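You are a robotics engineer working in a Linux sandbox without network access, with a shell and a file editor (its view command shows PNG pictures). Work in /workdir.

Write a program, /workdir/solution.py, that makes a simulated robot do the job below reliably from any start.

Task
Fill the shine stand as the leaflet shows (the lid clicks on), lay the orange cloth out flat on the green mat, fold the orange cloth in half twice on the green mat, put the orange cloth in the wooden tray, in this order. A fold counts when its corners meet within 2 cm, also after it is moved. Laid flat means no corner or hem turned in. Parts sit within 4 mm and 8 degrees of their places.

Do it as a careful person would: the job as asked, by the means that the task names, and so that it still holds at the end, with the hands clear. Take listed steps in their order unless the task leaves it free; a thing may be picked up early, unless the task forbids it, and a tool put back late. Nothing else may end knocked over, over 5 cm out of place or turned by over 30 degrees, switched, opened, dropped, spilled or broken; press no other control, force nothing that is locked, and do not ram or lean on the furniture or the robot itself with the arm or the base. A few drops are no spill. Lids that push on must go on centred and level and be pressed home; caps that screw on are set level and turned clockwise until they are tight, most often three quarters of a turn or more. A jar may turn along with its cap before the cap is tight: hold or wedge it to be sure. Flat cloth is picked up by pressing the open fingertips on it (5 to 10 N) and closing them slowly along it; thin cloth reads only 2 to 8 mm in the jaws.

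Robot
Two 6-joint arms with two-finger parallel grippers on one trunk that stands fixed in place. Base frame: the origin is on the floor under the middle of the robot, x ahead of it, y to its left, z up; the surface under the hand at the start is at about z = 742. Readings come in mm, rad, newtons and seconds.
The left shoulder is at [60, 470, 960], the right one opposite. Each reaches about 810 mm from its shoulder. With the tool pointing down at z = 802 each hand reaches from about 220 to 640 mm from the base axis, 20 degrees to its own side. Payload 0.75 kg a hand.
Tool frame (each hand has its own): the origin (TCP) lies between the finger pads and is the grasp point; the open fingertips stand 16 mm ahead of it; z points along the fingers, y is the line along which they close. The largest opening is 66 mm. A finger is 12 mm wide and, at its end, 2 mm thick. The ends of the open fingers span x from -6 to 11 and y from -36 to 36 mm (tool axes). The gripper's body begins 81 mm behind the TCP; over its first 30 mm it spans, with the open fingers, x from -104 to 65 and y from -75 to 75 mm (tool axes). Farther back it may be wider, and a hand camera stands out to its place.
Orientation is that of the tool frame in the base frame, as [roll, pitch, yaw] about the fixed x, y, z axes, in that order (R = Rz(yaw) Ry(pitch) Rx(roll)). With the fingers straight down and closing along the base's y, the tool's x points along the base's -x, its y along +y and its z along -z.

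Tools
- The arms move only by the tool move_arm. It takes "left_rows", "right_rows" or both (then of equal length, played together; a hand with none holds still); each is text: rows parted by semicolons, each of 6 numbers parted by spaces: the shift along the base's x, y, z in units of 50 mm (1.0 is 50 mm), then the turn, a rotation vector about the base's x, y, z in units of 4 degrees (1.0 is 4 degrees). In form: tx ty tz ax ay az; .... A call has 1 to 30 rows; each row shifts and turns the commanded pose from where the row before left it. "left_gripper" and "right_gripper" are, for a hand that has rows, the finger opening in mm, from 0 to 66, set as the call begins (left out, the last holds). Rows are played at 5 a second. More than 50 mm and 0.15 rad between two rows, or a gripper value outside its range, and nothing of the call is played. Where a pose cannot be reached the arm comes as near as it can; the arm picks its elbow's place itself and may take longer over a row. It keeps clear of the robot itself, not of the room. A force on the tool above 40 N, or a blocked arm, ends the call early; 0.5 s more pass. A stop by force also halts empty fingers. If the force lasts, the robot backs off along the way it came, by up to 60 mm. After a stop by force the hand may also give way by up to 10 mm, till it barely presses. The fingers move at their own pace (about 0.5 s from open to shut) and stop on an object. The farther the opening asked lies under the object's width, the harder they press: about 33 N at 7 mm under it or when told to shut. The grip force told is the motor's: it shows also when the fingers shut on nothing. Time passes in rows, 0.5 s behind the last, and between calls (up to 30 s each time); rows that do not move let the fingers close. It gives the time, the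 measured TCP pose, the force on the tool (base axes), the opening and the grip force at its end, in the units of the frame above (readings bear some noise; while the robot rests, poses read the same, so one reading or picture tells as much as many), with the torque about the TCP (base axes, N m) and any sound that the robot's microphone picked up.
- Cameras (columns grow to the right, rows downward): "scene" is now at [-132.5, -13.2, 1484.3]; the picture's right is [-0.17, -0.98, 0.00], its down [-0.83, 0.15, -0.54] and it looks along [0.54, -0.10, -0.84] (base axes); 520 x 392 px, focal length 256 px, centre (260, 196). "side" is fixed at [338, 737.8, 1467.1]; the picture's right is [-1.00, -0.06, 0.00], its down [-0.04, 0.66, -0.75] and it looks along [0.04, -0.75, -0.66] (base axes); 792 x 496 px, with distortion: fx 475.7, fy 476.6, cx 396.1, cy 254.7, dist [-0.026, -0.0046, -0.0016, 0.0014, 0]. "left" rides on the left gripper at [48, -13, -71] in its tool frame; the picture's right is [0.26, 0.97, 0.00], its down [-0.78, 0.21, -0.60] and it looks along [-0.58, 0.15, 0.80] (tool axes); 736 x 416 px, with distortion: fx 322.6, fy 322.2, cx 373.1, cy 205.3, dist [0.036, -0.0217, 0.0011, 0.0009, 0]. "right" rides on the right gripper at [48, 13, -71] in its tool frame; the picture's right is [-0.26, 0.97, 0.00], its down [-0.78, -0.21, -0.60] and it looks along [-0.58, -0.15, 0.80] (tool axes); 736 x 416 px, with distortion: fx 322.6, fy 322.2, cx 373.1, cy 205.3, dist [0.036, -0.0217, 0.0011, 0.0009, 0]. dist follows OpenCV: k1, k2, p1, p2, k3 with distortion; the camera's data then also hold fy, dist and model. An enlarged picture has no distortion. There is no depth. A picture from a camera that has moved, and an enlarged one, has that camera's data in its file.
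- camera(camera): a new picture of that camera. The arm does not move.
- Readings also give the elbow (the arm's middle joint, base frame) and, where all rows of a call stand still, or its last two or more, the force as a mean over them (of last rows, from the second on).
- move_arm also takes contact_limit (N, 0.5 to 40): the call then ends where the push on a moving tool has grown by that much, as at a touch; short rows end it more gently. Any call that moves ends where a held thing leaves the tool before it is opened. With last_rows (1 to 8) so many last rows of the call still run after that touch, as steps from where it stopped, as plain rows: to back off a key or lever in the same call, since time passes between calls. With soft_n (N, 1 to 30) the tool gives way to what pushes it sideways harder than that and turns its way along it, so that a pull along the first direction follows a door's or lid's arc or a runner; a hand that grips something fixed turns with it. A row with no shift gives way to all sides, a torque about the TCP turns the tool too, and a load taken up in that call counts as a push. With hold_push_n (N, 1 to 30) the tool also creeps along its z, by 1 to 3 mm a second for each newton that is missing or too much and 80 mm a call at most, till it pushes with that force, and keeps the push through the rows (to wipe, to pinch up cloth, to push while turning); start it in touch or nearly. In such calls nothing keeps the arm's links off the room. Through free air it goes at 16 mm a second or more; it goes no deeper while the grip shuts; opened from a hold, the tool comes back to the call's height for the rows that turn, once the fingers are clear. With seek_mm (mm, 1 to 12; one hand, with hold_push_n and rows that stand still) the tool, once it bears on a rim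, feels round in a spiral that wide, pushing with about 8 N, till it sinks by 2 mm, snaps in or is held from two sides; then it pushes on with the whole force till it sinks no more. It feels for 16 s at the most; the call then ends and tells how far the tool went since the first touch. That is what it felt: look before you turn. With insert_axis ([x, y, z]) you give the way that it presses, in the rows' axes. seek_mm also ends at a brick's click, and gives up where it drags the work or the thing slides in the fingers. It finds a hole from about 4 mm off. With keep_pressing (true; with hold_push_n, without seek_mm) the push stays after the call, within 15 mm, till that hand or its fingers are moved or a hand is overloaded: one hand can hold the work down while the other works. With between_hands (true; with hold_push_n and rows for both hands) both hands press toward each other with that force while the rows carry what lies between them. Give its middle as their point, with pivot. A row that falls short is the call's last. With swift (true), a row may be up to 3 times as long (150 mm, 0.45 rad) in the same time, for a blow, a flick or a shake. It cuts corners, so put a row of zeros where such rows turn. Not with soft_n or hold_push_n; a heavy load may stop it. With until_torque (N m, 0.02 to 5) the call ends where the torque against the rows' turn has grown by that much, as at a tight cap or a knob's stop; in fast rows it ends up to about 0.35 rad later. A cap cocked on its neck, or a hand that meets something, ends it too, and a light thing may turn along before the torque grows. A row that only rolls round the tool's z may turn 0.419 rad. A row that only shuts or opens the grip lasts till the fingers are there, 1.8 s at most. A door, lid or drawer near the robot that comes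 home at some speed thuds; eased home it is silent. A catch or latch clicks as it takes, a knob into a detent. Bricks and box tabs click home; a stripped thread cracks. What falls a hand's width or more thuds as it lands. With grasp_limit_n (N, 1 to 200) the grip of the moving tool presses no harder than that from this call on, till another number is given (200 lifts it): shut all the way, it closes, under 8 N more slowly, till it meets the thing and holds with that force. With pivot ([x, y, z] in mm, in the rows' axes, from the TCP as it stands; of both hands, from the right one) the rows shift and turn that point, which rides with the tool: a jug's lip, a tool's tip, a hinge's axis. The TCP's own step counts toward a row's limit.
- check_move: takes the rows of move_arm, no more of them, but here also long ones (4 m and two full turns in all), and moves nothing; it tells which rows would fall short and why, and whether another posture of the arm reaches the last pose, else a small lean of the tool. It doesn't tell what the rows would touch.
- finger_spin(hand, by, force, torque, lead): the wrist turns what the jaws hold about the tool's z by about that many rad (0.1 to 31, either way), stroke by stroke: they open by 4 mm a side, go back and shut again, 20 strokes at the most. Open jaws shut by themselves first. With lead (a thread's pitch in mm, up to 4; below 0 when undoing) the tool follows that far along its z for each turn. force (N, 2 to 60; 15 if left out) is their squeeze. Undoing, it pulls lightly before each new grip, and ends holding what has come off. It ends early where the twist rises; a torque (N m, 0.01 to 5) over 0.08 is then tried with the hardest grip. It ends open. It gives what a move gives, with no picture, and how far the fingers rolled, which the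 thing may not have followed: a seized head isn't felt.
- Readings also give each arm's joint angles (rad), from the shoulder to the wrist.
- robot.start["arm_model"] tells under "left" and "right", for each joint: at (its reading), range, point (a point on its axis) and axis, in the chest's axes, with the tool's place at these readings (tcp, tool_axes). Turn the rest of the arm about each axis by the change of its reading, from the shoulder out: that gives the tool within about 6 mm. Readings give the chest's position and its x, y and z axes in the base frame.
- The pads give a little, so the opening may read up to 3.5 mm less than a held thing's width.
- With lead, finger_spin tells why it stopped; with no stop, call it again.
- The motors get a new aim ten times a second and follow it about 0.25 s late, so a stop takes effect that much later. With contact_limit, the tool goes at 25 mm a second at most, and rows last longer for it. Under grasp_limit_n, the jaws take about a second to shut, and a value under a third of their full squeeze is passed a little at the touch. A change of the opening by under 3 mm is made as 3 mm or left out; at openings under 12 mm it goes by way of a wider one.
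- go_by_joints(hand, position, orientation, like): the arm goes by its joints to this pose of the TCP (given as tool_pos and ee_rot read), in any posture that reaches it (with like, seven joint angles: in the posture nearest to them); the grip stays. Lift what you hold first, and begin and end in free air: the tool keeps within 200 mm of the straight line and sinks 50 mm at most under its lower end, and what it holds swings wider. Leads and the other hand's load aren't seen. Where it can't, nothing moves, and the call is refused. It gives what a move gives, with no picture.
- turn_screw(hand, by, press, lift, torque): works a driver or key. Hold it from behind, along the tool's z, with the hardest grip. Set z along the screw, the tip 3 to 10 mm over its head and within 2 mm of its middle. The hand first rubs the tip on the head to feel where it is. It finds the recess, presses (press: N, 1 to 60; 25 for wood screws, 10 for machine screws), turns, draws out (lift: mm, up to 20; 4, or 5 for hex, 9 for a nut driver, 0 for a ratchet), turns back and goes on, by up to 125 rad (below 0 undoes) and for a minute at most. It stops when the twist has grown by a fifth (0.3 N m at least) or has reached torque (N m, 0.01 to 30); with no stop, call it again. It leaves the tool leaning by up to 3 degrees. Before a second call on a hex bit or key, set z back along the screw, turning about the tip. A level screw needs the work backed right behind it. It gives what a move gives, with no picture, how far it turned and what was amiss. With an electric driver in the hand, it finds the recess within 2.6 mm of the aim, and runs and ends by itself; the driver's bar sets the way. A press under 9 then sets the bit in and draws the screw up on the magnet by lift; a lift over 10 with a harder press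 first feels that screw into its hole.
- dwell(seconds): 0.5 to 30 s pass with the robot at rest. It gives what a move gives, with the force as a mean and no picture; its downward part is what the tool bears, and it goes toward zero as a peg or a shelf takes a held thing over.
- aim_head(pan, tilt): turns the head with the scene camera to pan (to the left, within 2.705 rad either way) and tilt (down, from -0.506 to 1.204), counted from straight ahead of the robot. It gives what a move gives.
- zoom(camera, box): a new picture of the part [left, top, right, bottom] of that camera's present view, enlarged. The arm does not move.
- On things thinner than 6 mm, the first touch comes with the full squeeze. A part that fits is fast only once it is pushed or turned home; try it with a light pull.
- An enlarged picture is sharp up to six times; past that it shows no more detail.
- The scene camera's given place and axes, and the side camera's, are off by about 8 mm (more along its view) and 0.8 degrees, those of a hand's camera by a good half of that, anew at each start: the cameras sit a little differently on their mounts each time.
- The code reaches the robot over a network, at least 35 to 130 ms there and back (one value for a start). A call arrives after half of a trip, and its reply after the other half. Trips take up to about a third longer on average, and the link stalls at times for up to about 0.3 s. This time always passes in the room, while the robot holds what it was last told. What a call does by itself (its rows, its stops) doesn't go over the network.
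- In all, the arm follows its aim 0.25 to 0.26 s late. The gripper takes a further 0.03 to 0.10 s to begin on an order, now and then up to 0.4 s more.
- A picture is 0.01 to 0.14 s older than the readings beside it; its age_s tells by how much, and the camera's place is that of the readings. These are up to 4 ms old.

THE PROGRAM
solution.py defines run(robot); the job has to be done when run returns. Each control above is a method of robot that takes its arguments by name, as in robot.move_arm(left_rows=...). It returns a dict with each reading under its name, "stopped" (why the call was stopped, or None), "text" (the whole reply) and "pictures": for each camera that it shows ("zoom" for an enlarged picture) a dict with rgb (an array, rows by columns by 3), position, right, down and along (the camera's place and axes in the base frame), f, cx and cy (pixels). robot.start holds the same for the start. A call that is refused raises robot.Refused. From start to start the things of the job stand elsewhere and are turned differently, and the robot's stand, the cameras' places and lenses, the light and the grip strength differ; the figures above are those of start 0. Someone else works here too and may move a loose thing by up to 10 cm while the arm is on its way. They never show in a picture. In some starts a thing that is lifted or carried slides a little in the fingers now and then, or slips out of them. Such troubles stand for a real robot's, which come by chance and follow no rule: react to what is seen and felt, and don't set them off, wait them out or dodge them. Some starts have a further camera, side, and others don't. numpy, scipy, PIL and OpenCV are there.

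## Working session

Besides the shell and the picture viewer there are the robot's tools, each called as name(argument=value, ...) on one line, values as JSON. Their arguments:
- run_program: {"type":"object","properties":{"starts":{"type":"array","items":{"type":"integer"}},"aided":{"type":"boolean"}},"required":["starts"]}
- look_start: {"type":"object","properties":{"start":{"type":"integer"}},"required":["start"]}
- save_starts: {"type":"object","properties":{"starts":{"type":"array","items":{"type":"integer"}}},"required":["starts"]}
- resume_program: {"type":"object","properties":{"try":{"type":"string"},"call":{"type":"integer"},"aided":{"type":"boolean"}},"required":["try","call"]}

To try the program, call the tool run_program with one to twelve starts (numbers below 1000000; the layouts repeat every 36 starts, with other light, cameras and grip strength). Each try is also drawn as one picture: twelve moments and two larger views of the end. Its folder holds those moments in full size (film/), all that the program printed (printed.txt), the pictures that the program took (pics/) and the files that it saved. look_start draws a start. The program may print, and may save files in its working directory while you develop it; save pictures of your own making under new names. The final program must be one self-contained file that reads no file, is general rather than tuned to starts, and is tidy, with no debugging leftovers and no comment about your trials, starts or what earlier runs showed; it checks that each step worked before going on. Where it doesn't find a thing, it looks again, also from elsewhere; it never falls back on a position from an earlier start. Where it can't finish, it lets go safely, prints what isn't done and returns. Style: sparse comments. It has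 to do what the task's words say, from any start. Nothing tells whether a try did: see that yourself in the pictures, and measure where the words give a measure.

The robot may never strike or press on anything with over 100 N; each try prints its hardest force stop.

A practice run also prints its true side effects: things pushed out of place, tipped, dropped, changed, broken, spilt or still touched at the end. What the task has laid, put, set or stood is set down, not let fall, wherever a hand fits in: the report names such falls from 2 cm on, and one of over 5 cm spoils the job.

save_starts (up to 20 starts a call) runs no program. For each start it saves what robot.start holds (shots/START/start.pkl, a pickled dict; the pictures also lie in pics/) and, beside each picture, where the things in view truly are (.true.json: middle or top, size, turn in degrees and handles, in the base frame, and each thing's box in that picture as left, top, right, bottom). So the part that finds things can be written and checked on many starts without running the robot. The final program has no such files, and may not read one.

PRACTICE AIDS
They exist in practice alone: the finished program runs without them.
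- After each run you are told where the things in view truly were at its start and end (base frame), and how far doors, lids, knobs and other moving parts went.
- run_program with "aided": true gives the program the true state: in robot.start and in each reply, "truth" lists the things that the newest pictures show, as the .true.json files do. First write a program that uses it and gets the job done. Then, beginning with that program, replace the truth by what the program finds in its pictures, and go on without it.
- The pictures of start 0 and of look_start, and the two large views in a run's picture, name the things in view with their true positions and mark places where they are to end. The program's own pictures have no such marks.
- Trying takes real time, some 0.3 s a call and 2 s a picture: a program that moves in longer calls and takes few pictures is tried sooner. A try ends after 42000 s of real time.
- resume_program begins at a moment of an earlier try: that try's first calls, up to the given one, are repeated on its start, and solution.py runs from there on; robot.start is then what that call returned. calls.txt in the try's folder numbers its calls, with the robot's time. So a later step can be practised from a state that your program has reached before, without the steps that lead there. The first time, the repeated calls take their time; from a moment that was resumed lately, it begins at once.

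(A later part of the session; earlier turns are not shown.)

```bash
cd /workdir; cat src/fill.py; cat src/clear.py
```

```text
from devlib import *
from calib import *
from things import *
from clear import *

# ---------------------------------------------------------------- filling the stand

POCKET_DEPTH = 10.0
HOLDER_TOP = 28.0
PAD = np.array([2.5, 0.0, 10.0])
ROBOT_BASE = Solid(Pose([-140, 0, 0]), (300, 700), 0, 860)


class Part:
    """A loose part: where the fingertips take it, and its seat and the rim round that on the stand."""

    def __init__(self, kind, width, tip_z, spot, seat_z, rim_z, foot=TABLE_Z):
        self.kind, self.width, self.tip_z, self.foot = kind, width, tip_z, foot
        self.seat, self.depth = at_height(spot, seat_z), rim_z - seat_z
        self.rise = kind.height - tip_z + 14
        self.pose = None
        half = kind.half + kind.radius
        self.points = (block(np.r_[-half, 0], np.r_[half, kind.height], 10) if kind.period
                       else lathe((kind.radius, 0), (kind.radius, kind.height))[::3])

    @property
    def solid(self):
        return Solid(self.pose, self.kind.half, self.kind.radius, self.pose.p[2] + self.kind.height)

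    def grip(self, yaw, tilt):
        """The tool's pose in the part's frame."""
        axes = rot_z(yaw) @ rot_y(-tilt) @ TOOL_DOWN
        return Pose(UP * (self.tip_z + 6 * np.cos(tilt) + 6 * abs(np.sin(tilt))) - axes @ PAD, axes)


class Filling:
    def __init__(self, rig, mat):
        self.rig, self.mat, self.arm = rig, mat, rig.left
        floor = STAND_TOP - POCKET_DEPTH
        self.tin = Part(TIN, 52, 13, TIN_POCKET, floor, STAND_TOP)
        self.lid = Part(LID, 54, 2, TIN_POCKET, floor + 21, floor + 29)
        self.brush = Part(BRUSH, 34, 15, SLOT, floor, STAND_TOP)
        self.bottle = Part(BOTTLE, 31, 28, BOTTLE_POCKET, floor, STAND_TOP)
        self.dauber = Part(DAUBER, 24, 82, BUSH, STAND_TOP, BUSH_TOP, foot=TABLE_Z + 4)
        self.parts = [self.tin, self.lid, self.brush, self.bottle, self.dauber]
        self.area = mat.apply([-40, 340, 0]), (260, 280)
        self.stand, self.fixed = None, [ROBOT_BASE]

    def solids(self, but):
        return self.fixed + [part.solid for part in self.parts if part is not but and part.pose]

    def look(self, point, yaw, distance=190.0):
        """A picture from the hand with point in the clear space beyond the fingertips."""
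        arm = self.arm
        pose = arm.easy_tool(point + distance * UP, yaw)
        for _ in range(4):
            camera = pose @ arm.mount(arm.calibration)
            pose = arm.easy_tool(pose.p + point - camera.apply(distance * unit([0, -0.25, 1])), yaw)
            pose = arm.easy_tool(at_height(pose.p, max(pose.p[2], TABLE_Z + 145)), yaw)
        self.rig.move({arm: [pose]}, grip=66, rest=3)
        return hand_view(self.rig, arm)

    def head_view(self, point, radius):
        view = self.rig.head_view(point, radius)
        hide_arm(view, self.arm)
        return view

    def survey(self, first):
        """Looks for the parts from first on; tells how well first was seen."""
        view = self.head_view(self.area[0] + 20 * UP, 330)
        supports = []
        for part in self.parts[self.parts.index(first):]:
            pose, support = part.kind.search(view, *self.area, part.foot)
            if support > 0.45:
                part.pose = pose
            supports.append(support)
        log('  survey', np.round(supports, 2).tolist())  # DEV
        return supports[0]

    def find_stand(self):
        view = self.head_view(self.area[0] + 20 * UP, 330)
        self.stand, support = STAND.search(view, *self.area)
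        plate = find_plate(view, self.area[0], (300, 400))
        self.survey(self.tin)
        out = self.arm.outward(self.stand.p)
        views = [self.look(self.stand.p + STAND_TOP * UP, out + turn) for turn in (-0.9, 0.4)]
        self.stand, support = STAND.refine(views, self.stand)
        self.fixed += [Solid(self.stand, STAND.half, 0, TABLE_Z + STAND_TOP),
                       post(self.stand.apply(at_height(BUSH, 0)), 12, TABLE_Z + BUSH_TOP),
                       Solid(Pose(self.dauber.pose.p, self.mat.R), (20, 20), 0, TABLE_Z + HOLDER_TOP + 2)]
        if plate:
            self.fixed += [Solid(*plate, 1, TABLE_Z + 9), Solid(plate[0], plate[1] - 15, 0, TABLE_Z + 28)]
            log('plate', self.mat.local(plate[0].p), plate[1], plate[0].yaw)  # DEV
        self.rig.park(self.arm)

    def goal(self, part):
        if part is self.lid:
            return Pose(self.tin.pose.p + 21 * UP)
        return self.stand @ Pose(part.seat, rot_z(np.pi / 2))

    def plan(self, part):
        """The grip, the opening and the part's pose in its seat that leave the hand most room."""
        arm, goal, solids = self.arm, self.goal(part), self.solids(part)
        turns = np.radians(np.arange(0, 360, 180 if part.kind.period else 15))
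        opening = min(66, part.width + 14)
        wide, narrow = hand_points(opening), hand_points(min(66, part.width + 8))

        def merit(tool, points, others):
            if not (arm.can_take(tool) and arm.can_take(tool.shifted(45 * UP))):
                return -np.inf
            q = arm.joints_for(tool)
            return min(clearance(tool, others, points), 12) - 0.5 * q[5] ** 2 - 2 * q[3] ** 2

        best = (-np.inf,)
        for tilt in np.radians([0, 8, -8, 16, -16, 22, -22, 28, -28, 34, -34, 40, -40, 48, 56]):
            taking = np.array([merit(part.pose @ part.grip(turn, tilt), wide, solids) for turn in turns])
            setting = np.array([merit(goal @ part.grip(turn, tilt), narrow, solids[:1] + solids[2:]) for turn in turns])
            score = min(taking.max(), setting.max()) + 0.2 * (taking.max() + setting.max()) - 8 * abs(tilt)
            if score > best[0]:
                best = score, tilt, turns[taking.argmax()], turns[setting.argmax()]
        if best[0] == -np.inf:
            raise Trouble("the %s is out of reach" % part.kind.name)
        _, tilt, first, second = best
        log('plan', part.kind.name, round(best[0], 1), np.degrees([tilt, wrap(part.pose.yaw + first), wrap(goal.yaw + second)]))  # DEV
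        return part.grip(first, tilt), opening, goal @ Pose(np.zeros(3), rot_z(second - first))

    def travel(self, goal, points, solids, **options):
        """Goes to goal at the lowest height at which points, in the tool's frame, pass over everything."""
        arm = self.arm
        for z in np.arange(max(arm.aim.p[2], goal.p[2]), TABLE_Z + 300, 8):
            ends = [Pose(at_height(pose.p, z), pose.R) for pose in (arm.aim, goal)]
            if min(clearance(pose, solids, points) for pose in arm.line(*ends, 24)) > 9:
                break
        return self.rig.move({arm: ends + [goal]}, step=30, **options)

    def withdraw(self, rise):
        arm = self.arm
        top = at_height(arm.aim.p, max(arm.aim.p[2] + rise + 10, TABLE_Z + 160))
        self.rig.move({arm: [arm.aim.shifted(rise * UP), arm.easy_tool(top, arm.aim.yaw), arm.home]})

    def holds(self, part):
        return abs(self.arm.opening - part.width) < 5

    def take(self, part):
        """Picks the part up; returns the grip and the part's pose in its seat, or None."""
        rig, arm = self.rig, self.arm
        self.survey(part)
        grip, opening, goal = self.plan(part)
        expected, room = part.pose, clearance(part.pose @ grip, self.solids(part), hand_points(opening))
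        self.travel((part.pose @ grip).shifted(part.rise * UP), hand_points(66), self.solids(None), grip=66, rest=3)
        seen = self.survey(part)
        if part.kind.period:
            part.pose = Pose(part.pose.p, rot_z(expected.yaw + wrap(part.pose.yaw - expected.yaw, part.kind.period)))
        view = hand_view(rig, arm)
        pose, support = part.kind.refine([view], part.pose)
        log('  near', round(room), round(support, 2), pose.p - expected.p, ptruth(rig, self.mat, part.kind, pose))  # DEV
        keep(part.kind.name + ' near', view, pose)  # DEV
        if support > 0.6 or support > seen:
            part.pose = pose
        tool = part.pose @ grip
        if (max(seen, support) < 0.45 or norm(expected.twist_to(part.pose) * [1, 1, 0, 0, 0, 60]) > 8
                or clearance(tool, self.solids(part), hand_points(opening)) < min(room, 4) - 3):
            return None
        rig.move({arm: [tool.shifted((part.rise - 8) * UP)]}, grip=opening)
        rig.settle({arm: tool.shifted((part.rise - 9) * UP)}, 1.5, 2)
        if rig.move({arm: [tool]}, step=8, rest=1) and arm.pose.p[2] < tool.p[2] + 4:
            st(rig, '  down', arm)  # DEV
            rig.move({arm: [tool]}, grip=0, grasp_limit_n=25, free=False)
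            st(rig, '  shut', arm)  # DEV
            if self.holds(part):
                grip = part.pose.inverse() @ arm.pose
                return grip.shifted(-grip.R[:, 1] * (grip.p @ grip.R[:, 1])), goal
            rig.move({arm: [tool]}, grip=opening, free=False)
        return None

    def in_hand(self, part, grip):
        """Where the tool is on the held part, as the hand and the head see it."""
        arm = self.arm
        middle = arm.pose.apply(grip.local(part.kind.height / 2 * UP))
        views = [hand_view(self.rig, arm), self.head_view(middle, 140)]
        local = [view.placed(arm.pose.inverse() @ view.pose) for view in views]
        pieces = [(grip.local(points), tint) for points, tint in part.kind.pieces]
        slip, support = fit_pose(local, pieces, Pose(np.zeros(3)), [3, 0.5, 2, 0.005, 0.06, 0.005], pivot=PAD)
        log('  in hand', round(support, 2), slip.apply(PAD) - PAD, np.degrees(rotvec(slip.R)), ptruth(self.rig, self.mat, part.kind, arm.pose @ slip @ grip.inverse()))  # DEV
        keep(part.kind.name + ' held', views, arm.pose, grip, slip)  # DEV
        return grip @ slip.inverse()

    def insert(self, part, tool):
        """Lowers the held part past its rim, stirring where it catches."""
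        rig, arm = self.rig, self.arm
        rig.move({arm: [tool.shifted((part.depth + 4) * UP)]}, step=5, rest=1)
        rig.settle({arm: tool.shifted((part.depth + 3) * UP)}, 0.8, 3)
        st(rig, '  over', arm)  # DEV
        mouth = tool.shifted((part.depth - 4) * UP)
        rig.move({arm: [mouth]}, step=2.5, rest=1, free=False)
        st(rig, '  rim', arm)  # DEV
        for radius in (1.5, 2.5, 3.5, 0):
            if arm.pose.p[2] < mouth.p[2] + 1.5:
                rig.move({arm: [tool]}, step=3, rest=1, push=-2 * UP)
                st(rig, '  seated', arm)  # DEV
                return arm.pose.p[2] < tool.p[2] + 3.5
            if radius:
                rig.play({arm: [mouth.shifted(point) for point in circle(np.zeros(3), radius, 8)[0]] + [mouth]}, push=-UP)
                st(rig, '  stir', arm)  # DEV
        return False

    def press_lid(self):
        rig, arm = self.rig, self.arm
        top = self.lid.pose.p + LID.height * UP
        tool = arm.easy_tool(top, arm.outward(top))
        tool = tool.shifted(-tool.R @ FINGERTIP)
        rig.move({arm: [tool.shifted(12 * UP)]}, grip=0, rest=3)
        rig.move({arm: [tool]}, step=3, free=False)
        for force in (5, 14, 22, 29, 35):
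            rig.move({arm: [tool]}, rows=3, rest=1, push=-force * UP)
            st(rig, '  pressed', arm)  # DEV
            if "click" in rig.reply["text"]:
                break
        rig.move({arm: [tool.shifted(3 * UP), tool.shifted(25 * UP)]}, rows=3, free=False)
        rig.move({arm: [arm.aim]}, grip=66, rest=2, free=False)

    def put(self, part):
        rig, arm = self.rig, self.arm
        taken = self.take(part)
        if not taken:
            self.withdraw(part.rise)
            return False
        grip, goal = taken
        rig.move({arm: [arm.aim.shifted((36 if part is self.dauber else 12) * UP)]}, step=8, free=False)
        points = np.r_[hand_points(part.width), grip.local(part.points)]
        self.travel((goal @ grip).shifted((part.depth + 12) * UP), points, self.solids(part), rest=3)
        for _ in range(4):
            if not self.holds(part):
                self.withdraw(30)
                return False
            grip = self.in_hand(part, grip)
            if self.insert(part, goal @ grip):
                break
            peek(rig, goal.p + 25 * UP, 90)  # DEV
            rig.move({arm: [(goal @ grip).shifted((part.depth + 12) * UP)]}, step=5, rest=3, free=False)
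        rig.move({arm: [arm.pose]}, rows=2, free=False)
        rig.move({arm: [arm.aim]}, grip=min(66, part.width + 10), free=False)
        rig.move({arm: [arm.aim.shifted(part.rise * UP)]}, step=12, rest=3, free=False)
        part.pose = goal
        if part is self.lid:
            self.press_lid()
        views = [hand_view(rig, arm), self.head_view(goal.p + 20 * UP, 140)]
        part.pose, support = fit_pose(views, part.kind.pieces, goal, [3, 3, 2, 0.02, 0.02, 0.02 if part.kind.period else 0])
        log('  placed', round(support, 2), goal.twist_to(part.pose) * S6, ptruth(rig, self.mat, part.kind, goal))  # DEV
        keep(part.kind.name + ' placed', views, goal)  # DEV
        part.pose = Pose(at_height(part.pose.p, goal.p[2]), goal.R)
        self.withdraw(20)
        return True
from core import *

# ---------------------------------------------------------------- clearance

class Solid:
    """An upright box with rounded upright edges, from the table to top; a cylinder if half is zero."""

    def __init__(self, pose, half, radius, top):
        self.pose, self.half, self.radius, self.top = pose, np.array(half, float), radius, top

    def distance(self, points):
        side = box_distance(self.pose.local(points), self.half, self.radius)
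        above = points[:, 2] - self.top
        return np.where((side > 0) & (above > 0), np.hypot(side, above), np.maximum(side, above))


def post(point, radius, top):
    return Solid(Pose(point), (0, 0), radius, top)


def block(low, high, pitch=14.0):
    axes = [np.linspace(a, b, int(np.ceil(abs(b - a) / pitch)) + 1) for a, b in zip(low, high)]
    return np.stack(np.meshgrid(*axes), -1).reshape(-1, 3)


HAND_BODY = [block((-38, -76, -112), (32, 76, -78)), block((-110, -24, -160), (-38, 24, -81)),
             block((30, -30, -90), (64, 30, -56)), block((-40, -38, -230), (36, 38, -112), 24)]


def hand_pieces(opening):
    """The hand as convex clouds of points in the tool's frame."""
    finger = np.concatenate([block((-5 - 0.32 * back, opening / 2, 16 - back),
                                   (10 + 0.28 * back, opening / 2 + min(2.5 + 0.57 * back, 42), 16 - back), 7)
                             for back in (0, 4, 9, 16, 25, 36, 49, 64, 80)])
    return [finger, finger * [1, -1, 1]] + HAND_BODY


def hand_points(opening):
    return np.concatenate(hand_pieces(opening))


def hide_arm(view, arm):
    """Marks what the hand and forearm cover in a picture from the head."""
    elbow, wrist = arm.chain(arm.joints + arm.calibration[:6])[1][2:4] + arm.calibration[12:]
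    joint = block((-35, -35, -35), (35, 35, 35), 70)
    for points in [arm.pose.apply(piece) for piece in hand_pieces(arm.opening)] + [np.r_[joint + elbow, joint + wrist]]:
        cv2.fillConvexPoly(view.hidden, cv2.convexHull(np.int32(np.clip(view.project(points), -9999, 9999))), 1)


def clearance(pose, solids, points):
    points = pose.apply(points)
    return min([solid.distance(points).min() for solid in solids], default=999.0)
```

```bash
cd /workdir; cat src/calib.py src/devlib.py
```

```text
from core import *
from devlib import *

# ---------------------------------------------------------------- calibration on the mat

MAT_HALF, GRID_PITCH, GRID_HALF = 220.0, 20.0, 200.0
# Outline of the fully open finger on the tool's +y side: tip, inner edge, outer edge.
FINGER_EDGES = [((7.5, 32.95, 16.28), (0.8, 32.88, 16.19), 6),
                ((-3.0, 33.32, 12.3), (-23.95, 39.18, -45.4), 14),
                ((13.51, 66.91, -28.37), (10.1, 36.56, 9.4), 14)]


def misfit(view, points, pixels, normals):
    return ((view.project(points) - pixels) * normals).sum(1)


def match_grid(view, mat, reach):
    """Finds the mat's printed lines within reach mm of where the view expects them."""
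    lines = np.arange(-GRID_HALF, GRID_HALF + 1, GRID_PITCH)
    a, b = (v.ravel() for v in np.meshgrid(lines, np.r_[lines[:-1] + 6, lines[:-1] + 14]))
    points = mat.apply(np.r_[np.c_[a, b, 0 * a], np.c_[b, a, 0 * a]])
    tangents = np.repeat([mat.R[:, 1], mat.R[:, 0]], len(a), 0)
    pixels, normals = view.across(points, tangents)
    scale = np.abs(misfit(view, points + np.cross(tangents, UP), pixels, normals))
    green = cv2.morphologyEx((greenness(view.rgb) > 0.12).astype(np.uint8), cv2.MORPH_CLOSE, disc(2))
    light = np.log(view.rgb[..., :2].sum(2, dtype=np.float32) + 10)
    ridges = (blur(light, 0.8) - blur(light, 2.2)) * cv2.erode(green, disc(3))
    offsets = np.arange(-30, 30.1, 0.5)
    scores = profiles(ridges, pixels, normals, offsets, (-3, -1.5, 0, 1.5, 3))
    scores[np.abs(offsets) > np.maximum(scale * reach, 1.6)[:, None]] = 0
    shift, height = peaks(scores, offsets)
    keep = (height > 0.015) & (scale > 0.4) & view.inside(pixels, 4) & (view.pose.local(points)[:, 2] > 20)
    return points[keep], (pixels + shift[:, None] * normals)[keep], normals[keep]


def fit_grid(view, mat, reaches):
    """The view moved to where the grid puts it, and the matches; None where they disagree."""
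    for reach in reaches:
        found = match_grid(view, mat, reach)
        if len(found[0]) < 50:
            return None
        fit = solve(lambda x: np.r_[misfit(view.moved(x), *found), 0.02 * x / POSE_SCALE], np.zeros(6),
                    POSE_SCALE, loss="cauchy", f_scale=max(0.4, reach / 3))
        view = view.moved(fit.x)
    close = np.abs(misfit(view, *found)) < 0.8
    return (view, [column[close] for column in found]) if close.mean() > 0.75 else None


def green_square(view):
    mask = largest_blob(cv2.morphologyEx((greenness(view.rgb) > 0.17).astype(np.uint8), cv2.MORPH_CLOSE, disc(2)))
    if not mask.any():
        return None
    centre, size, angle = cv2.minAreaRect(view.on_level(outline(mask), MAT_Z)[:, :2].astype(np.float32))
    if np.abs(np.array(size) / (2 * MAT_HALF) - 1).max() > 0.12:
        return None
    return Pose(at_height(centre, MAT_Z), rot_z(wrap(np.radians(angle), np.pi / 2)))


def find_mat(rig):
    """Finds the mat and corrects the head camera's pose on it."""
    for pan, tilt in ((-0.06, 0.88), (-0.15, 0.8), (0.1, 0.95), (-0.4, 0.88), (0.4, 0.88)):
        rig.take(rig.robot.aim_head(pan=pan, tilt=tilt))
        rig.take(rig.robot.dwell(seconds=0.5))
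        rig.head = View(rig.robot.camera(camera="scene")["pictures"]["scene"])
        rough = green_square(rig.head)
        if rough is None:
            continue
        view = rig.head_view(rough.p - [25, 0, 0], 310)
        mat = green_square(view) or rough
        points, tangents = rectangle(np.zeros(3), MAT_HALF - 0.5, MAT_HALF - 0.5, 40)
        points, tangents = mat.apply(points), tangents @ mat.R.T
        for reach in (20, 5):
            pixels, normals = view.across(points, tangents)
            offsets = np.arange(-reach, reach + 0.1, 0.5)
            slopes = -np.gradient(profiles(greenness(view.rgb), pixels, normals, offsets), axis=1)
            shift, height = peaks(slopes, offsets)
            keep = (height > 0.015) & view.inside(pixels, 3)
            found = points[keep], (pixels + shift[:, None] * normals)[keep], normals[keep]
            view = view.moved(solve(lambda x: np.r_[misfit(view.moved(x), *found), 0.02 * x / POSE_SCALE],
                                    np.zeros(6), POSE_SCALE, loss="cauchy").x)
        fit = fit_grid(view, mat, (5, 2))
        if fit:
            rig.head = rig.head.placed(fit[0].pose)
            return mat
    raise Trouble("the green mat was not found")


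def align_by_colour(arm, shots, fingers, head, mat):
    """A rough calibration, under which the hand sees green where the head camera does."""
    patches = []
    for q, view in shots:
        small = cv2.resize(view.rgb, None, fx=0.125, fy=0.125, interpolation=cv2.INTER_AREA)
        coloured = np.ptp(small, axis=2) > 0.2 * small.max(2) + 6
        rows, columns = np.nonzero(cv2.erode(coloured.astype(np.uint8), np.ones((3, 3))))
        if len(rows):
            pixels = np.c_[columns, rows] * 8 + 3.5
            spots = mat.local(view.placed(arm.camera(q, arm.calibration)).on_level(pixels, MAT_Z))
            near = (np.abs(spots[:, :2]) < MAT_HALF + np.array([40, 110])).all(1)
            patches.append((q, view.rays(pixels)[near] @ view.pose.R, greenness(small)[rows, columns][near]))

    def residuals(x):
        parts = [3 * x / CALIBRATION_SPREAD, misfit(shots[0][1].placed(arm.mount(x)), *fingers) / 2]
        for q, rays, seen in patches:
            if len(seen) > 50:
                camera = arm.camera(q, x)
                error = sample(reference, head.project(meet_level(camera.p, rays @ camera.R.T, MAT_Z))) - seen
                parts.append((error - np.median(error)) / 0.1)
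        return np.concatenate(parts)

    for width in (24, 10, 4):
        reference = blur(greenness(head.rgb), width * head.scale(mat.p))
        arm.calibration = solve(residuals, arm.calibration, CALIBRATION_SPREAD, max_nfev=12).x


def finger_edges(opening):
    points, tangents = join(segment(*edge) for edge in FINGER_EDGES)
    points = points + [0, opening / 2 - 33, 0]
    return np.r_[points, points * [1, -1, 1]], np.r_[tangents, tangents * [-1, 1, -1]]


def finger_mask(view, opening):
    """The part of a hand's picture that its fingers cover; the view is given in the tool's frame."""
    mask = np.zeros(view.rgb.shape[:2], np.uint8)
    for side in (1, -1):
        tip, inner, outer = view.project((np.array([edge[:2] for edge in FINGER_EDGES]) + [0, opening / 2 - 33, 0])
                                         * [1, side, 1])
        tip = tip + 0.2 * (tip - tip[::-1])
        wedge = [outer[1] + 9 * (outer[0] - outer[1]), *tip, inner[0] + 9 * (inner[1] - inner[0])]
        cv2.fillPoly(mask, [np.int32(wedge)], 1)
    return cv2.dilate(mask, disc(5))


def hand_view(rig, arm):
    view = View(rig.robot.camera(camera=arm.side)["pictures"][arm.side]).placed(arm.mount(arm.calibration))
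    view.hidden = finger_mask(view, arm.opening)
    return view.placed(arm.camera(arm.joints, arm.calibration))


def fit_fingers(arm, views):
    """Places the camera on its mount by the outline of the fingers, which are dark in all views."""
    brightness = blur(np.percentile([view.rgb.max(2) for view in views], 70, axis=0), 0.7)
    dark, light = np.percentile(brightness, [20, 70])
    points, tangents = finger_edges(arm.opening)
    for reach, ceiling in ((45, 0.4), (12, 0.6), (3, 2)):
        pixels, normals = views[0].placed(arm.mount(arm.calibration)).across(points, tangents)
        offsets = np.arange(-reach, reach + 0.1, 0.5)
        levels = np.minimum((profiles(brightness, pixels, normals, offsets) - dark) / (light - dark), ceiling)
        shift, height = peaks(np.gradient(levels, axis=1), offsets)
        keep = (height > 0.025) & views[0].inside(pixels, 3)
        found = points[keep], (pixels + shift[:, None] * normals)[keep], normals[keep]
        arm.calibration = solve(lambda x: np.r_[misfit(views[0].placed(arm.mount(x)), *found), x / CALIBRATION_SPREAD],
                                arm.calibration, CALIBRATION_SPREAD / 10).x
    return found


def fit_arm(arm, shots, head, mat):
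    """Fits the arm's calibration to its (joints, view) shots; tells whether they bear it out."""
    lens = shots[0][1]

    def errors(x):
        return [misfit(lens.placed(arm.camera(q, x)), *found) for q, found in grids]

    def residuals(x):
        return np.concatenate([error * 8 / np.sqrt(len(error)) for error in errors(x)]
                              + [x / CALIBRATION_SPREAD * 0.5, misfit(lens.placed(arm.mount(x)), *fingers)])

    arm.calibration = np.zeros(15)
    fingers = fit_fingers(arm, [view for _, view in shots])
    align_by_colour(arm, shots, fingers, head, mat)
    for reaches in ((9, 5, 2, 1), (3, 1)):
        fits = [(q, fit_grid(view.placed(arm.camera(q, arm.calibration)), mat, reaches)) for q, view in shots]
        grids = [(q, fit[1]) for q, fit in fits if fit]
        start = arm.calibration
        while len(grids) >= 3:
            arm.calibration = solve(residuals, start, CALIBRATION_SPREAD / 10).x
            misfits = [np.median(np.abs(error)) for error in errors(arm.calibration)]
            if max(misfits) < 0.9:
                break
            del grids[np.argmax(misfits)]
    log(arm.side, len(shots), len(grids), np.round([np.median(np.abs(e)) for e in errors(arm.calibration)], 2).tolist(), (arm.calibration / CALIBRATION_SPREAD).round(1).tolist(), len(fingers[0]), np.median(np.abs(misfit(lens.placed(arm.mount(arm.calibration)), *fingers))).round(2))  # DEV
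    return len(grids) >= 5 and len(fingers[0]) > 45 and np.abs(arm.calibration / CALIBRATION_SPREAD).max() < 5


def calibrate_hands(rig, mat):
    """Learns where each hand and its camera truly are from pictures of the mat's grid."""
    # Place from the mat's middle, turn and lean in degrees.
    stations = {rig.left: [(-150, 240, 170, -50, 0), (-60, 230, 150, -95, 10), (50, 260, 160, -140, 10),
                           (20, 330, 190, -90, 0), (-190, 330, 180, -70, 15), (-200, 170, 150, 0, -5),
                           (-170, 150, 150, -50, 25), (-100, 200, 190, -70, 5), (-20, 240, 170, -110, 15),
                           (-180, 220, 170, -30, 10), (-40, 200, 140, -150, 10), (-120, 260, 150, -80, -10)],
                rig.right: [(-150, -160, 170, 30, 0), (-20, -190, 130, 90, 0), (100, -160, 140, 130, 20),
                            (-110, -60, 150, 70, 25), (-200, -20, 150, -20, 0), (-200, -170, 130, -10, 15),
                            (-170, -220, 110, 50, -5), (-100, -220, 190, 60, 5), (20, -210, 170, 100, 15),
                            (-180, -140, 170, 20, 10), (-40, -200, 140, 150, 10), (-120, -260, 150, 80, -10)]}
    shots = {arm: [] for arm in rig.arms}
    pending = list(rig.arms)
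    for index in range(len(stations[rig.left])):
        rig.move({arm: [arm.easy_tool(mat.p + stations[arm][index][:3], *np.radians(stations[arm][index][3:]))]
                  for arm in pending}, grip=66, rest=3)
        for arm in pending:
            shots[arm].append((arm.joints, hand_view(rig, arm)))
        if index in (6, 9, 11):
            pending = [arm for arm in pending if not fit_arm(arm, shots[arm], rig.head, mat)]
        if not pending:
            return
    raise Trouble("the %s hand could not be calibrated" % pending[0].side)
import os,pickle,time,sys
from core import *
np.set_printoptions(precision=1,suppress=True,linewidth=190)
class Proxy:
    "records every call, for offline work"
    def __init__(s,robot): s._r=robot; s.start=robot.start; s.Refused=robot.Refused; s.calls=[]; s.truth={t['name']:t for t in robot.start.get('truth',[])}
    def __getattr__(s,n):
        f=getattr(s._r,n)
        def g(**k):
            try: r=f(**k)
            except s.Refused as e: log('REFUSED',len(s.calls),n,e); raise
            s.calls.append((n,k,r))
            if r.get('pictures'): s.truth.update({t['name']:t for t in r.get('truth',[])})
            if r['stopped']: log('STOPPED',len(s.calls),r['stopped'])
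            if not r.get('pictures'):
                for l in r['text'].split('\n'):
                    if not l.startswith(('t:','left_','right_','left joints','right joints','chest','head pan','stops so far')) and l.strip() and l!=r['stopped']: log('TEXT',len(s.calls),l[:200])
            return r
        return g
_f=None
def log(*a):
    global _f
    if _f is None: _f=open('log.txt','w')
    print(*a,file=_f,flush=True)
def save_state(rig,name,**extra):
    r=rig.robot; rig.robot=None
    pickle.dump((rig,extra),open(name+'.pkl','wb')); rig.robot=r; log('state',name,'at call',len(r.calls))
def load_state(robot,path):
    rig,extra=pickle.load(open(path,'rb')); rig.robot=robot; return rig,extra
def cloth_truth(rig,mat,tag=''):
    v=rig.head_view(mat.p-[25,0,0],310); t=rig.robot.truth['orange cloth']; c=np.array(t['own_corners'])
    log(tag,len(rig.robot.calls),'cloth',(c-at_height(mat.p,0)).astype(int).tolist(),t['lies_open'],t['top_z'],'sides',norm(c-np.roll(c,-1,0)))
    return c
def peek(rig,p,r=150):
    if 'side' not in SIDE: return
    v=SIDE['side']; c=v.project(p); h=r*v.scale(p)*np.array([1,.63])
    rig.robot.zoom(camera='side',box=[float(x) for x in np.r_[c-h,c+h]])
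SIDE={}
def side_init(rig):
    try: SIDE['side']=View(rig.robot.camera(camera='side')['pictures']['side'])
    except Exception as e: log('no side',e)
S6=[1,1,1,57,57,57]
def st(rig,tag,*arms):
    log(tag,len(rig.robot.calls),*['%s %.1f %.1f %.1f F%d %d %d o%.1f'%(a.side[0],*a.aim.twist_to(a.pose)[:3],*a.force.round(),a.opening) for a in arms or rig.arms])
def begin(robot):
    from calib import find_mat,calibrate_hands
    robot=Proxy(robot); rig=Rig(robot); path='/workdir/cache/%d.pkl'%start_no()
    if os.path.exists(path):
        old,ex=pickle.load(open(path,'rb')); mat,tm=ex['mat'],ex['true_mat']; rig.head=old.head
        for a,b in zip(rig.arms,old.arms): a.calibration=b.calibration; a.lead=b.lead
        for arm in rig.arms: rig.jump(arm,arm.home)
        rig.take(robot.aim_head(pan=-0.06,tilt=0.88)); rig.take(robot.dwell(seconds=.5))
        from calib import fit_grid
        rig.head=rig.head.placed(fit_grid(rig.head_view(mat.p-[25,0,0],310),mat,(8,4,2))[0].pose)
    else:
        for arm in rig.arms: rig.jump(arm,arm.home)
        mat=find_mat(rig); tm=np.array(robot.truth['green mat']['top'])
        calibrate_hands(rig,mat); rig.park(); save_state(rig,'cal',mat=mat,true_mat=tm)
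    side_init(rig); TM.append(tm)
    return rig,mat
TM=[]
def resume(robot,path):
    rig,ex=load_state(Proxy(robot),'/workdir/runs/'+path+'.pkl'); TM.append(ex['true_mat']); side_init(rig); return rig,ex['mat']
def checkpoint(rig,mat,name): save_state(rig,name,mat=mat,true_mat=TM[0])
def start_no(): return int(os.getcwd().split('start')[-1].split('_')[0])
def ctruth(rig,tag=''):
    t=rig.robot.truth.get('orange cloth')
    if not t or not TM: return
    c=np.array(t['own_corners'])-TM[0]
    log(tag,len(rig.robot.calls),'TRUE',c.astype(int).tolist(),t['lies_open'],t['top_z'],'sides',norm(c-np.roll(c,-1,0)))
    return c
NAMES={'wax tin':'small wax tin','tin lid':'blue tin lid','bottle':'white lotion bottle','dauber':'dauber','brush':'red shine brush'}
def ptruth(rig,mat,kind,pose):
    t=rig.robot.truth.get(NAMES[kind.name])
    if not t or not TM: return ''
    return 'TRUE %.1f %.1f %.1f t%d'%(*(mat.apply(np.array(t['centre'])-TM[0])-pose.apply([0,0,kind.height/2])),t['tilt'])
KEPT=[]
def keep(name,*a):
    KEPT.append(name); pickle.dump(a,open('k%02d %s.pkl'%(len(KEPT),name),'wb'))
```

```bash
cd /workdir; cat src/clothvis.py src/exp.py dev/tray016.py dev/data.py dev/mont.py; ls runs/022_start0 runs/022_start12
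```

```text
from core import *
from calib import *

# ---------------------------------------------------------------- seeing the cloth

CLOTH_SIDE = 300.0


def chroma(rgb):
    logs = np.log(blur(rgb, 0.8) + 8)
    return logs[..., :2] - logs[..., 1:]


def cloth_mask(view, mat):
    """Orange on the mat, and where it goes on past the mat's edge."""
    pixels = np.stack(np.meshgrid(*map(np.arange, view.size)), -1)
    beyond = np.abs(mat.local(view.on_level(pixels, MAT_Z))[..., :2]).max(-1) - MAT_HALF
    tint = chroma(view.rgb)
    red, light = tint[..., 0], blur(view.rgb[..., 0], 0.8)
    sure = cv2.erode(largest_blob((beyond < -4) & (red > 0.2) & (tint[..., 1] > 0.25)), disc(3)) > 0
    if sure.sum() < 200:
        return None
    cloth, bright = np.median(red[sure]), np.median(light[sure])
    rim = (beyond > 4) & (beyond < 14) & (light > 0.4 * bright)
    wood = np.percentile(red[rim], 40) if rim.any() else 0.4 * cloth
    green = (beyond < -4) & (red < -0.2)
    dull = np.median(light[green]) if green.any() else 0.3 * bright
    on_mat = (beyond < -1.5) & (red > 0.08) & ((light > (bright + dull) / 2) | (red > 0.6 * cloth))
    off_mat = (beyond < 90) & (red > 0.3 * wood + 0.7 * cloth) & (light > 0.75 * bright)
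    mask = cv2.morphologyEx((on_mat | off_mat).astype(np.uint8), cv2.MORPH_OPEN, disc(1))
    labels = cv2.connectedComponents(mask)[1]
    return ndimage.binary_fill_holes(labels == np.bincount(labels[sure & (mask > 0)]).argmax())


def even_outline(view, mask, z):
    """The mask's outline at height z, anticlockwise, a point to the millimetre."""
    points = view.on_level(ndimage.gaussian_filter1d(outline(mask), 0.8, axis=0, mode="wrap"), z)
    if cv2.contourArea(points[:, :2].astype(np.float32), True) < 0:
        points = points[::-1]
    points = np.r_[points, points[:1]]
    run = np.r_[0, np.cumsum(norm(np.diff(points, axis=0)))]
    return np.stack([np.interp(np.arange(0, run[-1]), run, column) for column in points.T], -1)


class Corner:
    """A corner of an outline, from straight lines fitted to either side of it."""

    def __init__(self, edge, index, span=32):
        self.index = index
        lines = []
        for side in (-1, 1):
            points = edge[(index + side * np.arange(6, span)) % len(edge), :2]
            direction = np.linalg.svd(points - points.mean(0))[2][0]
            lines.append((points.mean(0), direction * np.sign(direction @ (points[-1] - points[0]))))
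        (a, u), (b, v) = lines
        self.angle = np.arccos(np.clip(u @ v, -1, 1))
        self.inward = heading(u + v)
        meet = a + u * np.linalg.lstsq(np.c_[u, -v], b - a, rcond=None)[0][0]
        self.p = at_height(meet if norm(meet - edge[index, :2]) < 7 else edge[index], MAT_Z)
        self.bluntness = norm(meet - edge[index, :2])


class ClothShape:
    def __init__(self, view, mask, z=MAT_Z + 2):
        self.view, self.mask = view, mask
        self.edge = edge = even_outline(view, mask, z)
        flat = edge[:, :2].astype(np.float32)
        self.area = cv2.contourArea(flat)
        moments = cv2.moments(flat)
        self.centre = np.array([moments["m10"] / moments["m00"], moments["m01"] / moments["m00"], MAT_Z])
        before, after = unit(edge - np.roll(edge, 16, 0)), unit(np.roll(edge, -16, 0) - edge)
        turn = np.arctan2(np.cross(before, after)[:, 2], (before * after).sum(1))
        sharp = (turn == ndimage.maximum_filter1d(turn, 31, mode="wrap")) & (turn > 0.8)
        self.corners = [Corner(edge, index) for index in np.flatnonzero(sharp)]

    def box(self):
        """The smallest box round the cloth: its pose, turned least from the base's axes, and its sides."""
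        centre, size, angle = cv2.minAreaRect(self.edge[:, :2].astype(np.float32))
        yaw = wrap(np.radians(angle), np.pi / 2)
        swapped = abs(np.sin(np.radians(angle) - yaw)) > 0.5
        return Pose(at_height(centre, MAT_Z), rot_z(yaw)), np.array(size[::-1] if swapped else size)

    def extremes(self):
        """The outermost corners: near left, near right, far right, far left."""
        local = self.box()[0].local(self.edge)[:, :2]
        return [Corner(self.edge, (local @ way).argmax()) for way in ((-1, 1), (-1, -1), (1, -1), (1, 1))]


def see_cloth(rig, mat, point=None, radius=330):
    for _ in range(2):
        view = rig.head_view(mat.p - [25, 0, 0] if point is None else point, radius)
        mask = cloth_mask(view, mat)
        if mask is not None:
            return ClothShape(view, mask)
        point, radius = None, 450
    raise Trouble("the cloth was not found on the mat")
from devlib import *
from calib import *
from clothvis import *
from clear import *
rad=np.radians
def tip_pose(arm,tip,yaw,tilt=0.,roll=0.):
    sg=np.sign(np.cos(yaw-arm.outward(tip)))
    while True:
        R=rot_z(yaw)@rot_y(-tilt)@rot([roll,0,0])@TOOL_DOWN
        low=max((-R@[x,0,16])[2] for x in(-3,9))
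        p=Pose(at_height(tip-R@FINGERTIP,tip[2]+low),R)
        if arm.reaches(p,18) or abs(tilt)>.9: return p
        tilt+=.03*sg
def air_pose(arm,tip,yaw,lean=0.):
    while True:
        R=arm.tool(tip,yaw,lean).R; p=Pose(tip-R@FINGERTIP,R)
        if arm.reaches(p,22) or lean>1.5: return p
        lean+=.03
def pinch(rig,g,opening,force=7,look=False,**k):
    rig.move({a:[g[a].shifted(UP*max(18,min(110,a.aim.p[2]-g[a].p[2]))),g[a].shifted(UP*16)] for a in g},grip=opening)
    rig.settle({a:g[a].shifted(UP*14) for a in g},2.5,2)
    rig.move({a:[g[a]] for a in g},step=5,free=False)
    rig.move({a:[g[a]] for a in g},rows=2,push=-UP*force); t=rig.reply['t']
    if look: peek(rig,list(g.values())[0].p-UP*8,60)
    rig.move({a:[g[a]] for a in g},push=-UP*force,grip=0,**{'rows':2,'grasp_limit_n':30,**k}); st(rig,'closed %.1fs'%(rig.reply['t']-t),*g)
    if look: peek(rig,list(g.values())[0].p-UP*8,60)
def corner_spot(c,yaw,opening,m):
    u,v=towards(c.inward+np.pi/4),towards(c.inward-np.pi/4); cl=towards(yaw+np.pi/2)
    return c.p+sum(w*(m+opening/2*abs(cl@w)) for w in(u,v))
def flatten(rig,mat,o=40,m=-4,side=16,w=254,far=170,swing=False):
    L,R=rig.arms
    for k in range(3):
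        s=see_cloth(rig,mat); ctruth(rig,'start')
        cs=sorted([c for c in s.corners if c.angle<2 and c.bluntness<5],key=lambda c:c.p[0])
        pairs=[(a,b) for a in cs for b in cs if 230<(b.index-a.index)%len(s.edge)<340]
        a,b=min(pairs,key=lambda p:p[0].p[0]+p[1].p[0]-(p[0].p[1]-p[1].p[1]))
        g={}
        for arm,c,sg in((L,a,1),(R,b,-1)):
            h=c.inward+sg*np.pi/4
            g[arm]=tip_pose(arm,c.p+towards(h)*(m+o/2)+towards(h-sg*np.pi/2)*side+UP*1.5,h+sg*np.pi/2)
        pinch(rig,g,o)
        ok=rig.move({a:[g[a].shifted(UP*40)] for a in g},step=15); st(rig,'lift')
        if ok and min(L.opening,R.opening)>1.2: break
        rig.move({a:[a.aim.shifted(UP*60)] for a in g},grip=36)
        for a in g: rig.jump(a,a.home)
    y=np.clip(-135-mat.p[1],-55,55); hang=340-m-o; near=-208+m+o
    def pair(x,z,w=w): return {a:air_pose(a,mat.apply([x,y+s*w/2,z]),s*rad(90)) for a,s in((L,1),(R,-1))}
    def low(x): return {a:tip_pose(a,mat.apply([x,y+s*w/2,1.5]),s*rad(90)) for a,s in((L,1),(R,-1))}
    def route(*ps): return {a:[p[a] for p in ps] for a in rig.arms}
    rig.move(route(pair(-40,200),pair(20,hang+45),pair(far,hang+42)),step=30,rest=7)
    rig.move(route(pair(far,hang+25),pair(far-60,hang-30),pair(near+30,40),pair(near+5,12)),step=25)
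    rig.move(route(low(near)),rows=2,free=False)
    rig.move(route(low(near)),push=-UP*3)
    rig.move(route(low(near-o/2-4)),grip=o+4,rows=2,push=-UP*3)
    rig.move(route(pair(near-o/2-4,100)),step=20); rig.park()
    s=see_cloth(rig,mat); ctruth(rig,'flat'); log([mat.local(c.p)[:2].round().tolist() for c in s.extremes()],s.area/102e3)
    return s


def fold(rig,mat,E,spots,length,xf,far_idx,o=40,m=-4,h=18,wide=26,brush=45,over=0,iron=0,z0=1.5):
    """E: pose of the held edge (x = fold direction); spots: arm -> (point on edge, yaw)"""
    ex=E.R[:,0]; d=o+m; r=length/2-d-6; H=r+7
    pinch(rig,{a:tip_pose(a,p+ex*(m+o/2)+UP*z0,y) for a,(p,y) in spots.items()},o)
    mid=np.mean([p for p,_ in spots.values()],0)
    def route(*xz): return {a:[air_pose(a,p+unit(mid-p)*2+ex*x+UP*z,y) for x,z in xz] for a,(p,y) in spots.items()}
    xh=xf-(length-d)+.43*H
    rig.move(route((16,30),((16+xh)/2,H*.7),(xh,H)),step=20); st(rig,'pulled'); ctruth2(rig,mid,'pulled')
    rig.move(route((xf-d-r,H)),step=20); rig.head_view(mid+ex*120,230); c=ctruth(rig,'apex')
    xe=np.mean([(mat.apply(c[k])-mid)@ex for k in far_idx]); log('far',xf,xe); xe+=over-d
    rig.move(route((xe-.6*r,.8*H),(xe-.3*r,.56*H),(xe-.09*r,.3*H),(xe,h)),step=15); st(rig,'over'); rig.head_view(mid+ex*120,200); ctruth(rig,'over')
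    rig.move(route((xe,h)),grip=wide,rows=1)
    rig.move(route((xe+brush,h)),step=10)
    if iron:
        ctruth2(rig,mid,'brushed'); rig.robot.dwell(seconds=5); ctruth2(rig,mid,'5s')
        g={a:[tip_pose(a,p+ex*(xe+d-8+wide/2)+UP*iron,y)] for a,(p,y) in spots.items()}
        rig.move(g,step=5,free=False); rig.move(g,rows=5,push=-UP*5); ctruth2(rig,mid,'iron')
    rig.move({a:[a.aim.shifted(UP*80)] for a in spots},step=20); rig.park()
def ctruth2(rig,p,tag): peek(rig,p+UP*50,220); return ctruth(rig,tag)
def fold1(rig,mat,s,**k):
    L,R=rig.arms; nl,nr,fr,fl=s.extremes(); E=Pose((nl.p+nr.p)/2,rot_z(heading(nl.p-nr.p)-np.pi/2)); ey=E.R[:,1]
    xf=max(mat.p[0]-200,300)+168-E.p[0]
    fold(rig,mat,E,{L:(nl.p-ey*16,E.yaw+rad(90)),R:(nr.p+ey*16,E.yaw-rad(90))},350,xf,(0,1),**k)
    s=see_cloth(rig,mat,E.apply([xf-85,0,0]),200); ctruth(rig,'fold1')
    return s
def fold2(rig,mat,s,near=26,**k):
    L,R=rig.arms; nl,nr,fr,fl=s.extremes(); box,size=s.box(); log(size,box.yaw*57); ex=box.R[:,0]
    E=Pose((nl.p+fl.p)/2,rot_z(box.yaw-np.pi/2))
    def on_edge(x):
        q=box.local(s.edge); q=q[(abs(q[:,0]-x)<5)&(q[:,1]>0)]; return at_height(box.apply([x,q[:,1].max(),0]),MAT_Z)
    fold(rig,mat,E,{L:(on_edge(box.local(nl.p)[0]+near),box.yaw+rad(180)),R:(on_edge(box.local(fl.p)[0]-22),box.yaw)},290,150,(1,2),z0=2.5,**k)
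    s=see_cloth(rig,mat,E.apply([75,0,0]),150); ctruth(rig,'fold2')
    return s
def tray(rig,mat,s,o3=44,yaw=0,ins=20,z=38,**_):
    R=rig.right; box,size=s.box(); T=Pose(mat.apply([-30,-350,3]),mat.R); c=s.extremes()[2].p
    cl=towards(box.yaw+rad(90+yaw))
    a=c+cl*(o3/2-4)-box.R[:,0]*ins
    pinch(rig,{R:tip_pose(R,a+UP*3,box.yaw+rad(yaw))},o3)
    r=[a+UP*15,at_height(T.apply([20,190,0]),MAT_Z+20),T.apply([20,140,z]),T.apply([25,30,z]),T.apply([50,-30,z-10]),T.apply([80,-58,12])]
    r=[air_pose(R,p,T.yaw+rad(yaw+y)) for p,y in zip(r,(0,-30,-30,-30,-20,-10))]
    rig.move({R:r[:3]},step=20); st(rig,'mid',R); ctruth2(rig,R.aim.p-UP*60+[0,70,0],'rim')
    rig.move({R:r[3:4]},step=20); ctruth2(rig,R.aim.p-UP*60+[0,70,0],'in')
    rig.move({R:r[4:]},step=20)
    rig.move({R:[R.aim]},grip=40,rows=2)
    rig.move({R:[R.aim.shifted(UP*70)]},step=20); rig.move({R:[R.tool([200,-650,1000],-.5)]})
    rig.head_view(T.p,170); ctruth(rig,'tray')
import sys; sys.path.insert(0,'/workdir/src')
from exp import *
def run(robot):
    rig,mat=resume(robot,'014_start14/fold2'); L,R=rig.arms
    s=see_cloth(rig,mat,mat.apply([-50,20,0]),150); ctruth(rig,'fold2')
    box,size=s.box(); T=Pose(mat.apply([-30,-350,3]),mat.R); c=mat.apply([31,-60,0]); ex,ey=box.R[:,0],box.R[:,1]
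    rig.move({L:[L.tool([150,700,1000],1.)]})
    I=c+ey*46-ex*22; z=36
    def g(o):
        roll=min(np.arcsin(min(1,3.5/max(o,1))),.16)
        return tip_pose(R,I-ey*o/2+UP*(3.5-o/2*np.sin(roll)),box.yaw,0,roll)
    rig.move({R:[g(52).shifted(UP*100),g(52).shifted(UP*25)]},grip=52); rig.settle({R:g(52).shifted(UP*22)},2.5,2)
    rig.move({R:[g(52)]},step=5,free=False); rig.move({R:[g(52)]},rows=2,push=-UP*7); st(rig,'press',R); rig.head_view(I-ey*15,55); ctruth(rig)
    for o in (42,32,22,13,0):
        rig.move({R:[g(max(o,6))]},push=-UP*7,grip=o,grasp_limit_n=30); st(rig,str(o),R)
        if o in (32,13,0): rig.head_view(I-ey*15,55); ctruth(rig)
    a=I
    r=[a+UP*12,at_height(T.apply([0,190,0]),MAT_Z+15),T.apply([-5,135,z]),T.apply([-5,40,z]),T.apply([10,-40,z-10]),T.apply([75,-58,12])]
    r=[air_pose(R,p,T.yaw+rad(y)) for p,y in zip(r,(0,-30,-40,-40,-30,-10))]
    rig.move({R:r[:3]},step=20); st(rig,'mid',R); ctruth2(rig,R.aim.p-UP*90+[0,70,0],'rim')
    rig.move({R:r[3:4]},step=20); ctruth2(rig,R.aim.p-UP*90+[0,70,0],'in')
    rig.move({R:r[4:]},step=20)
    rig.move({R:[R.aim]},grip=40,rows=2)
    rig.move({R:[R.aim.shifted(UP*70)]},step=20); rig.park(R)
    rig.head_view(T.p,170); ctruth(rig,'tray')
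import sys,glob,os,pickle,time; sys.path.insert(0,'/workdir/src')
os.chdir('/workdir/tmp')
from core import *
np.set_printoptions(precision=1,suppress=True,linewidth=190)
def data(n,run='017'): return pickle.load(open('/workdir/runs/%s_start%d/data.pkl'%(run,n),'rb'))
def save(name,rgb): cv2.imwrite('/workdir/tmp/%s.png'%name,np.ascontiguousarray(rgb[...,::-1]))
def draw(view,pts,k=1,im=None,col=(255,0,255)):
    if im is None: im=cv2.resize(view.rgb,None,fx=k,fy=k,interpolation=cv2.INTER_CUBIC)
    for p in view.project(pts): 
        if abs(p).max()<5000: cv2.circle(im,tuple(int(round(((x+.5)*k-.5)*16)) for x in p),16,col,-1,cv2.LINE_AA,4)
    return im
S=[0,1,3,4,5,7,9,10,11,12,13]
def data(n,run='017'):
    import calib
    D,T,mat=pickle.load(open('/workdir/runs/%s_start%d/data.pkl'%(run,n),'rb'))
    p='/workdir/runs/%s_start%d/cal.pkl'%(run,n)
    L=pickle.load(open(p if os.path.exists(p) else '/workdir/cache/%d.pkl'%n,'rb'))[0].left
    for k,v in D.items():
        if v.dist.any(): v.hidden=calib.finger_mask(v.placed(L.mount(L.calibration)),66)
    return D,T,mat
import sys,glob,numpy as np,cv2
def mont(ims,out,cols=3,w=None,labels=None):
    w=w or max(i.shape[1] for i in ims)
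    ims=[cv2.resize(i,(w,int(i.shape[0]*w/i.shape[1])),interpolation=cv2.INTER_AREA) for i in ims]
    h=max(i.shape[0] for i in ims); rows=-(-len(ims)//cols)
    o=np.zeros((rows*h,cols*w,3),np.uint8)
    for k,i in enumerate(ims):
        if i.ndim==2: i=np.dstack([i]*3)
        i=np.ascontiguousarray(i)
        if labels: cv2.putText(i,str(labels[k]),(4,14),0,.5,(0,0,0),3);cv2.putText(i,str(labels[k]),(4,14),0,.5,(255,255,255),1)
        o[k//cols*h:k//cols*h+i.shape[0],k%cols*w:(k%cols+1)*w]=i
    cv2.imwrite(out,o[...,::-1])
if __name__=='__main__':
    fs=sys.argv[3:]
    mont([cv2.imread(f)[...,::-1] for f in fs],'/workdir/tmp/v.png',int(sys.argv[1]),int(sys.argv[2]),[f.split('runs/')[-1].replace('/pics','').replace('_start','s')[:-4] for f in fs])
runs/022_start0:
calls.txt
filled.pkl
film
film.png
k01 wax tin near.pkl
k02 wax tin near.pkl
k03 wax tin held.pkl
k04 wax tin placed.pkl
k05 tin lid near.pkl
k06 tin lid held.pkl
k07 tin lid placed.pkl
k08 brush near.pkl
k09 brush near.pkl
k10 brush held.pkl
k11 brush placed.pkl
k12 bottle near.pkl
k13 bottle held.pkl
k14 bottle placed.pkl
k15 dauber near.pkl
k16 dauber held.pkl
k17 dauber placed.pkl
log.txt
pics
printed.txt
solution.py

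runs/022_start12:
calls.txt
filled.pkl
film
film.png
k01 wax tin near.pkl
k02 wax tin near.pkl
k03 wax tin near.pkl
log.txt
pics
printed.txt
solution.py
```

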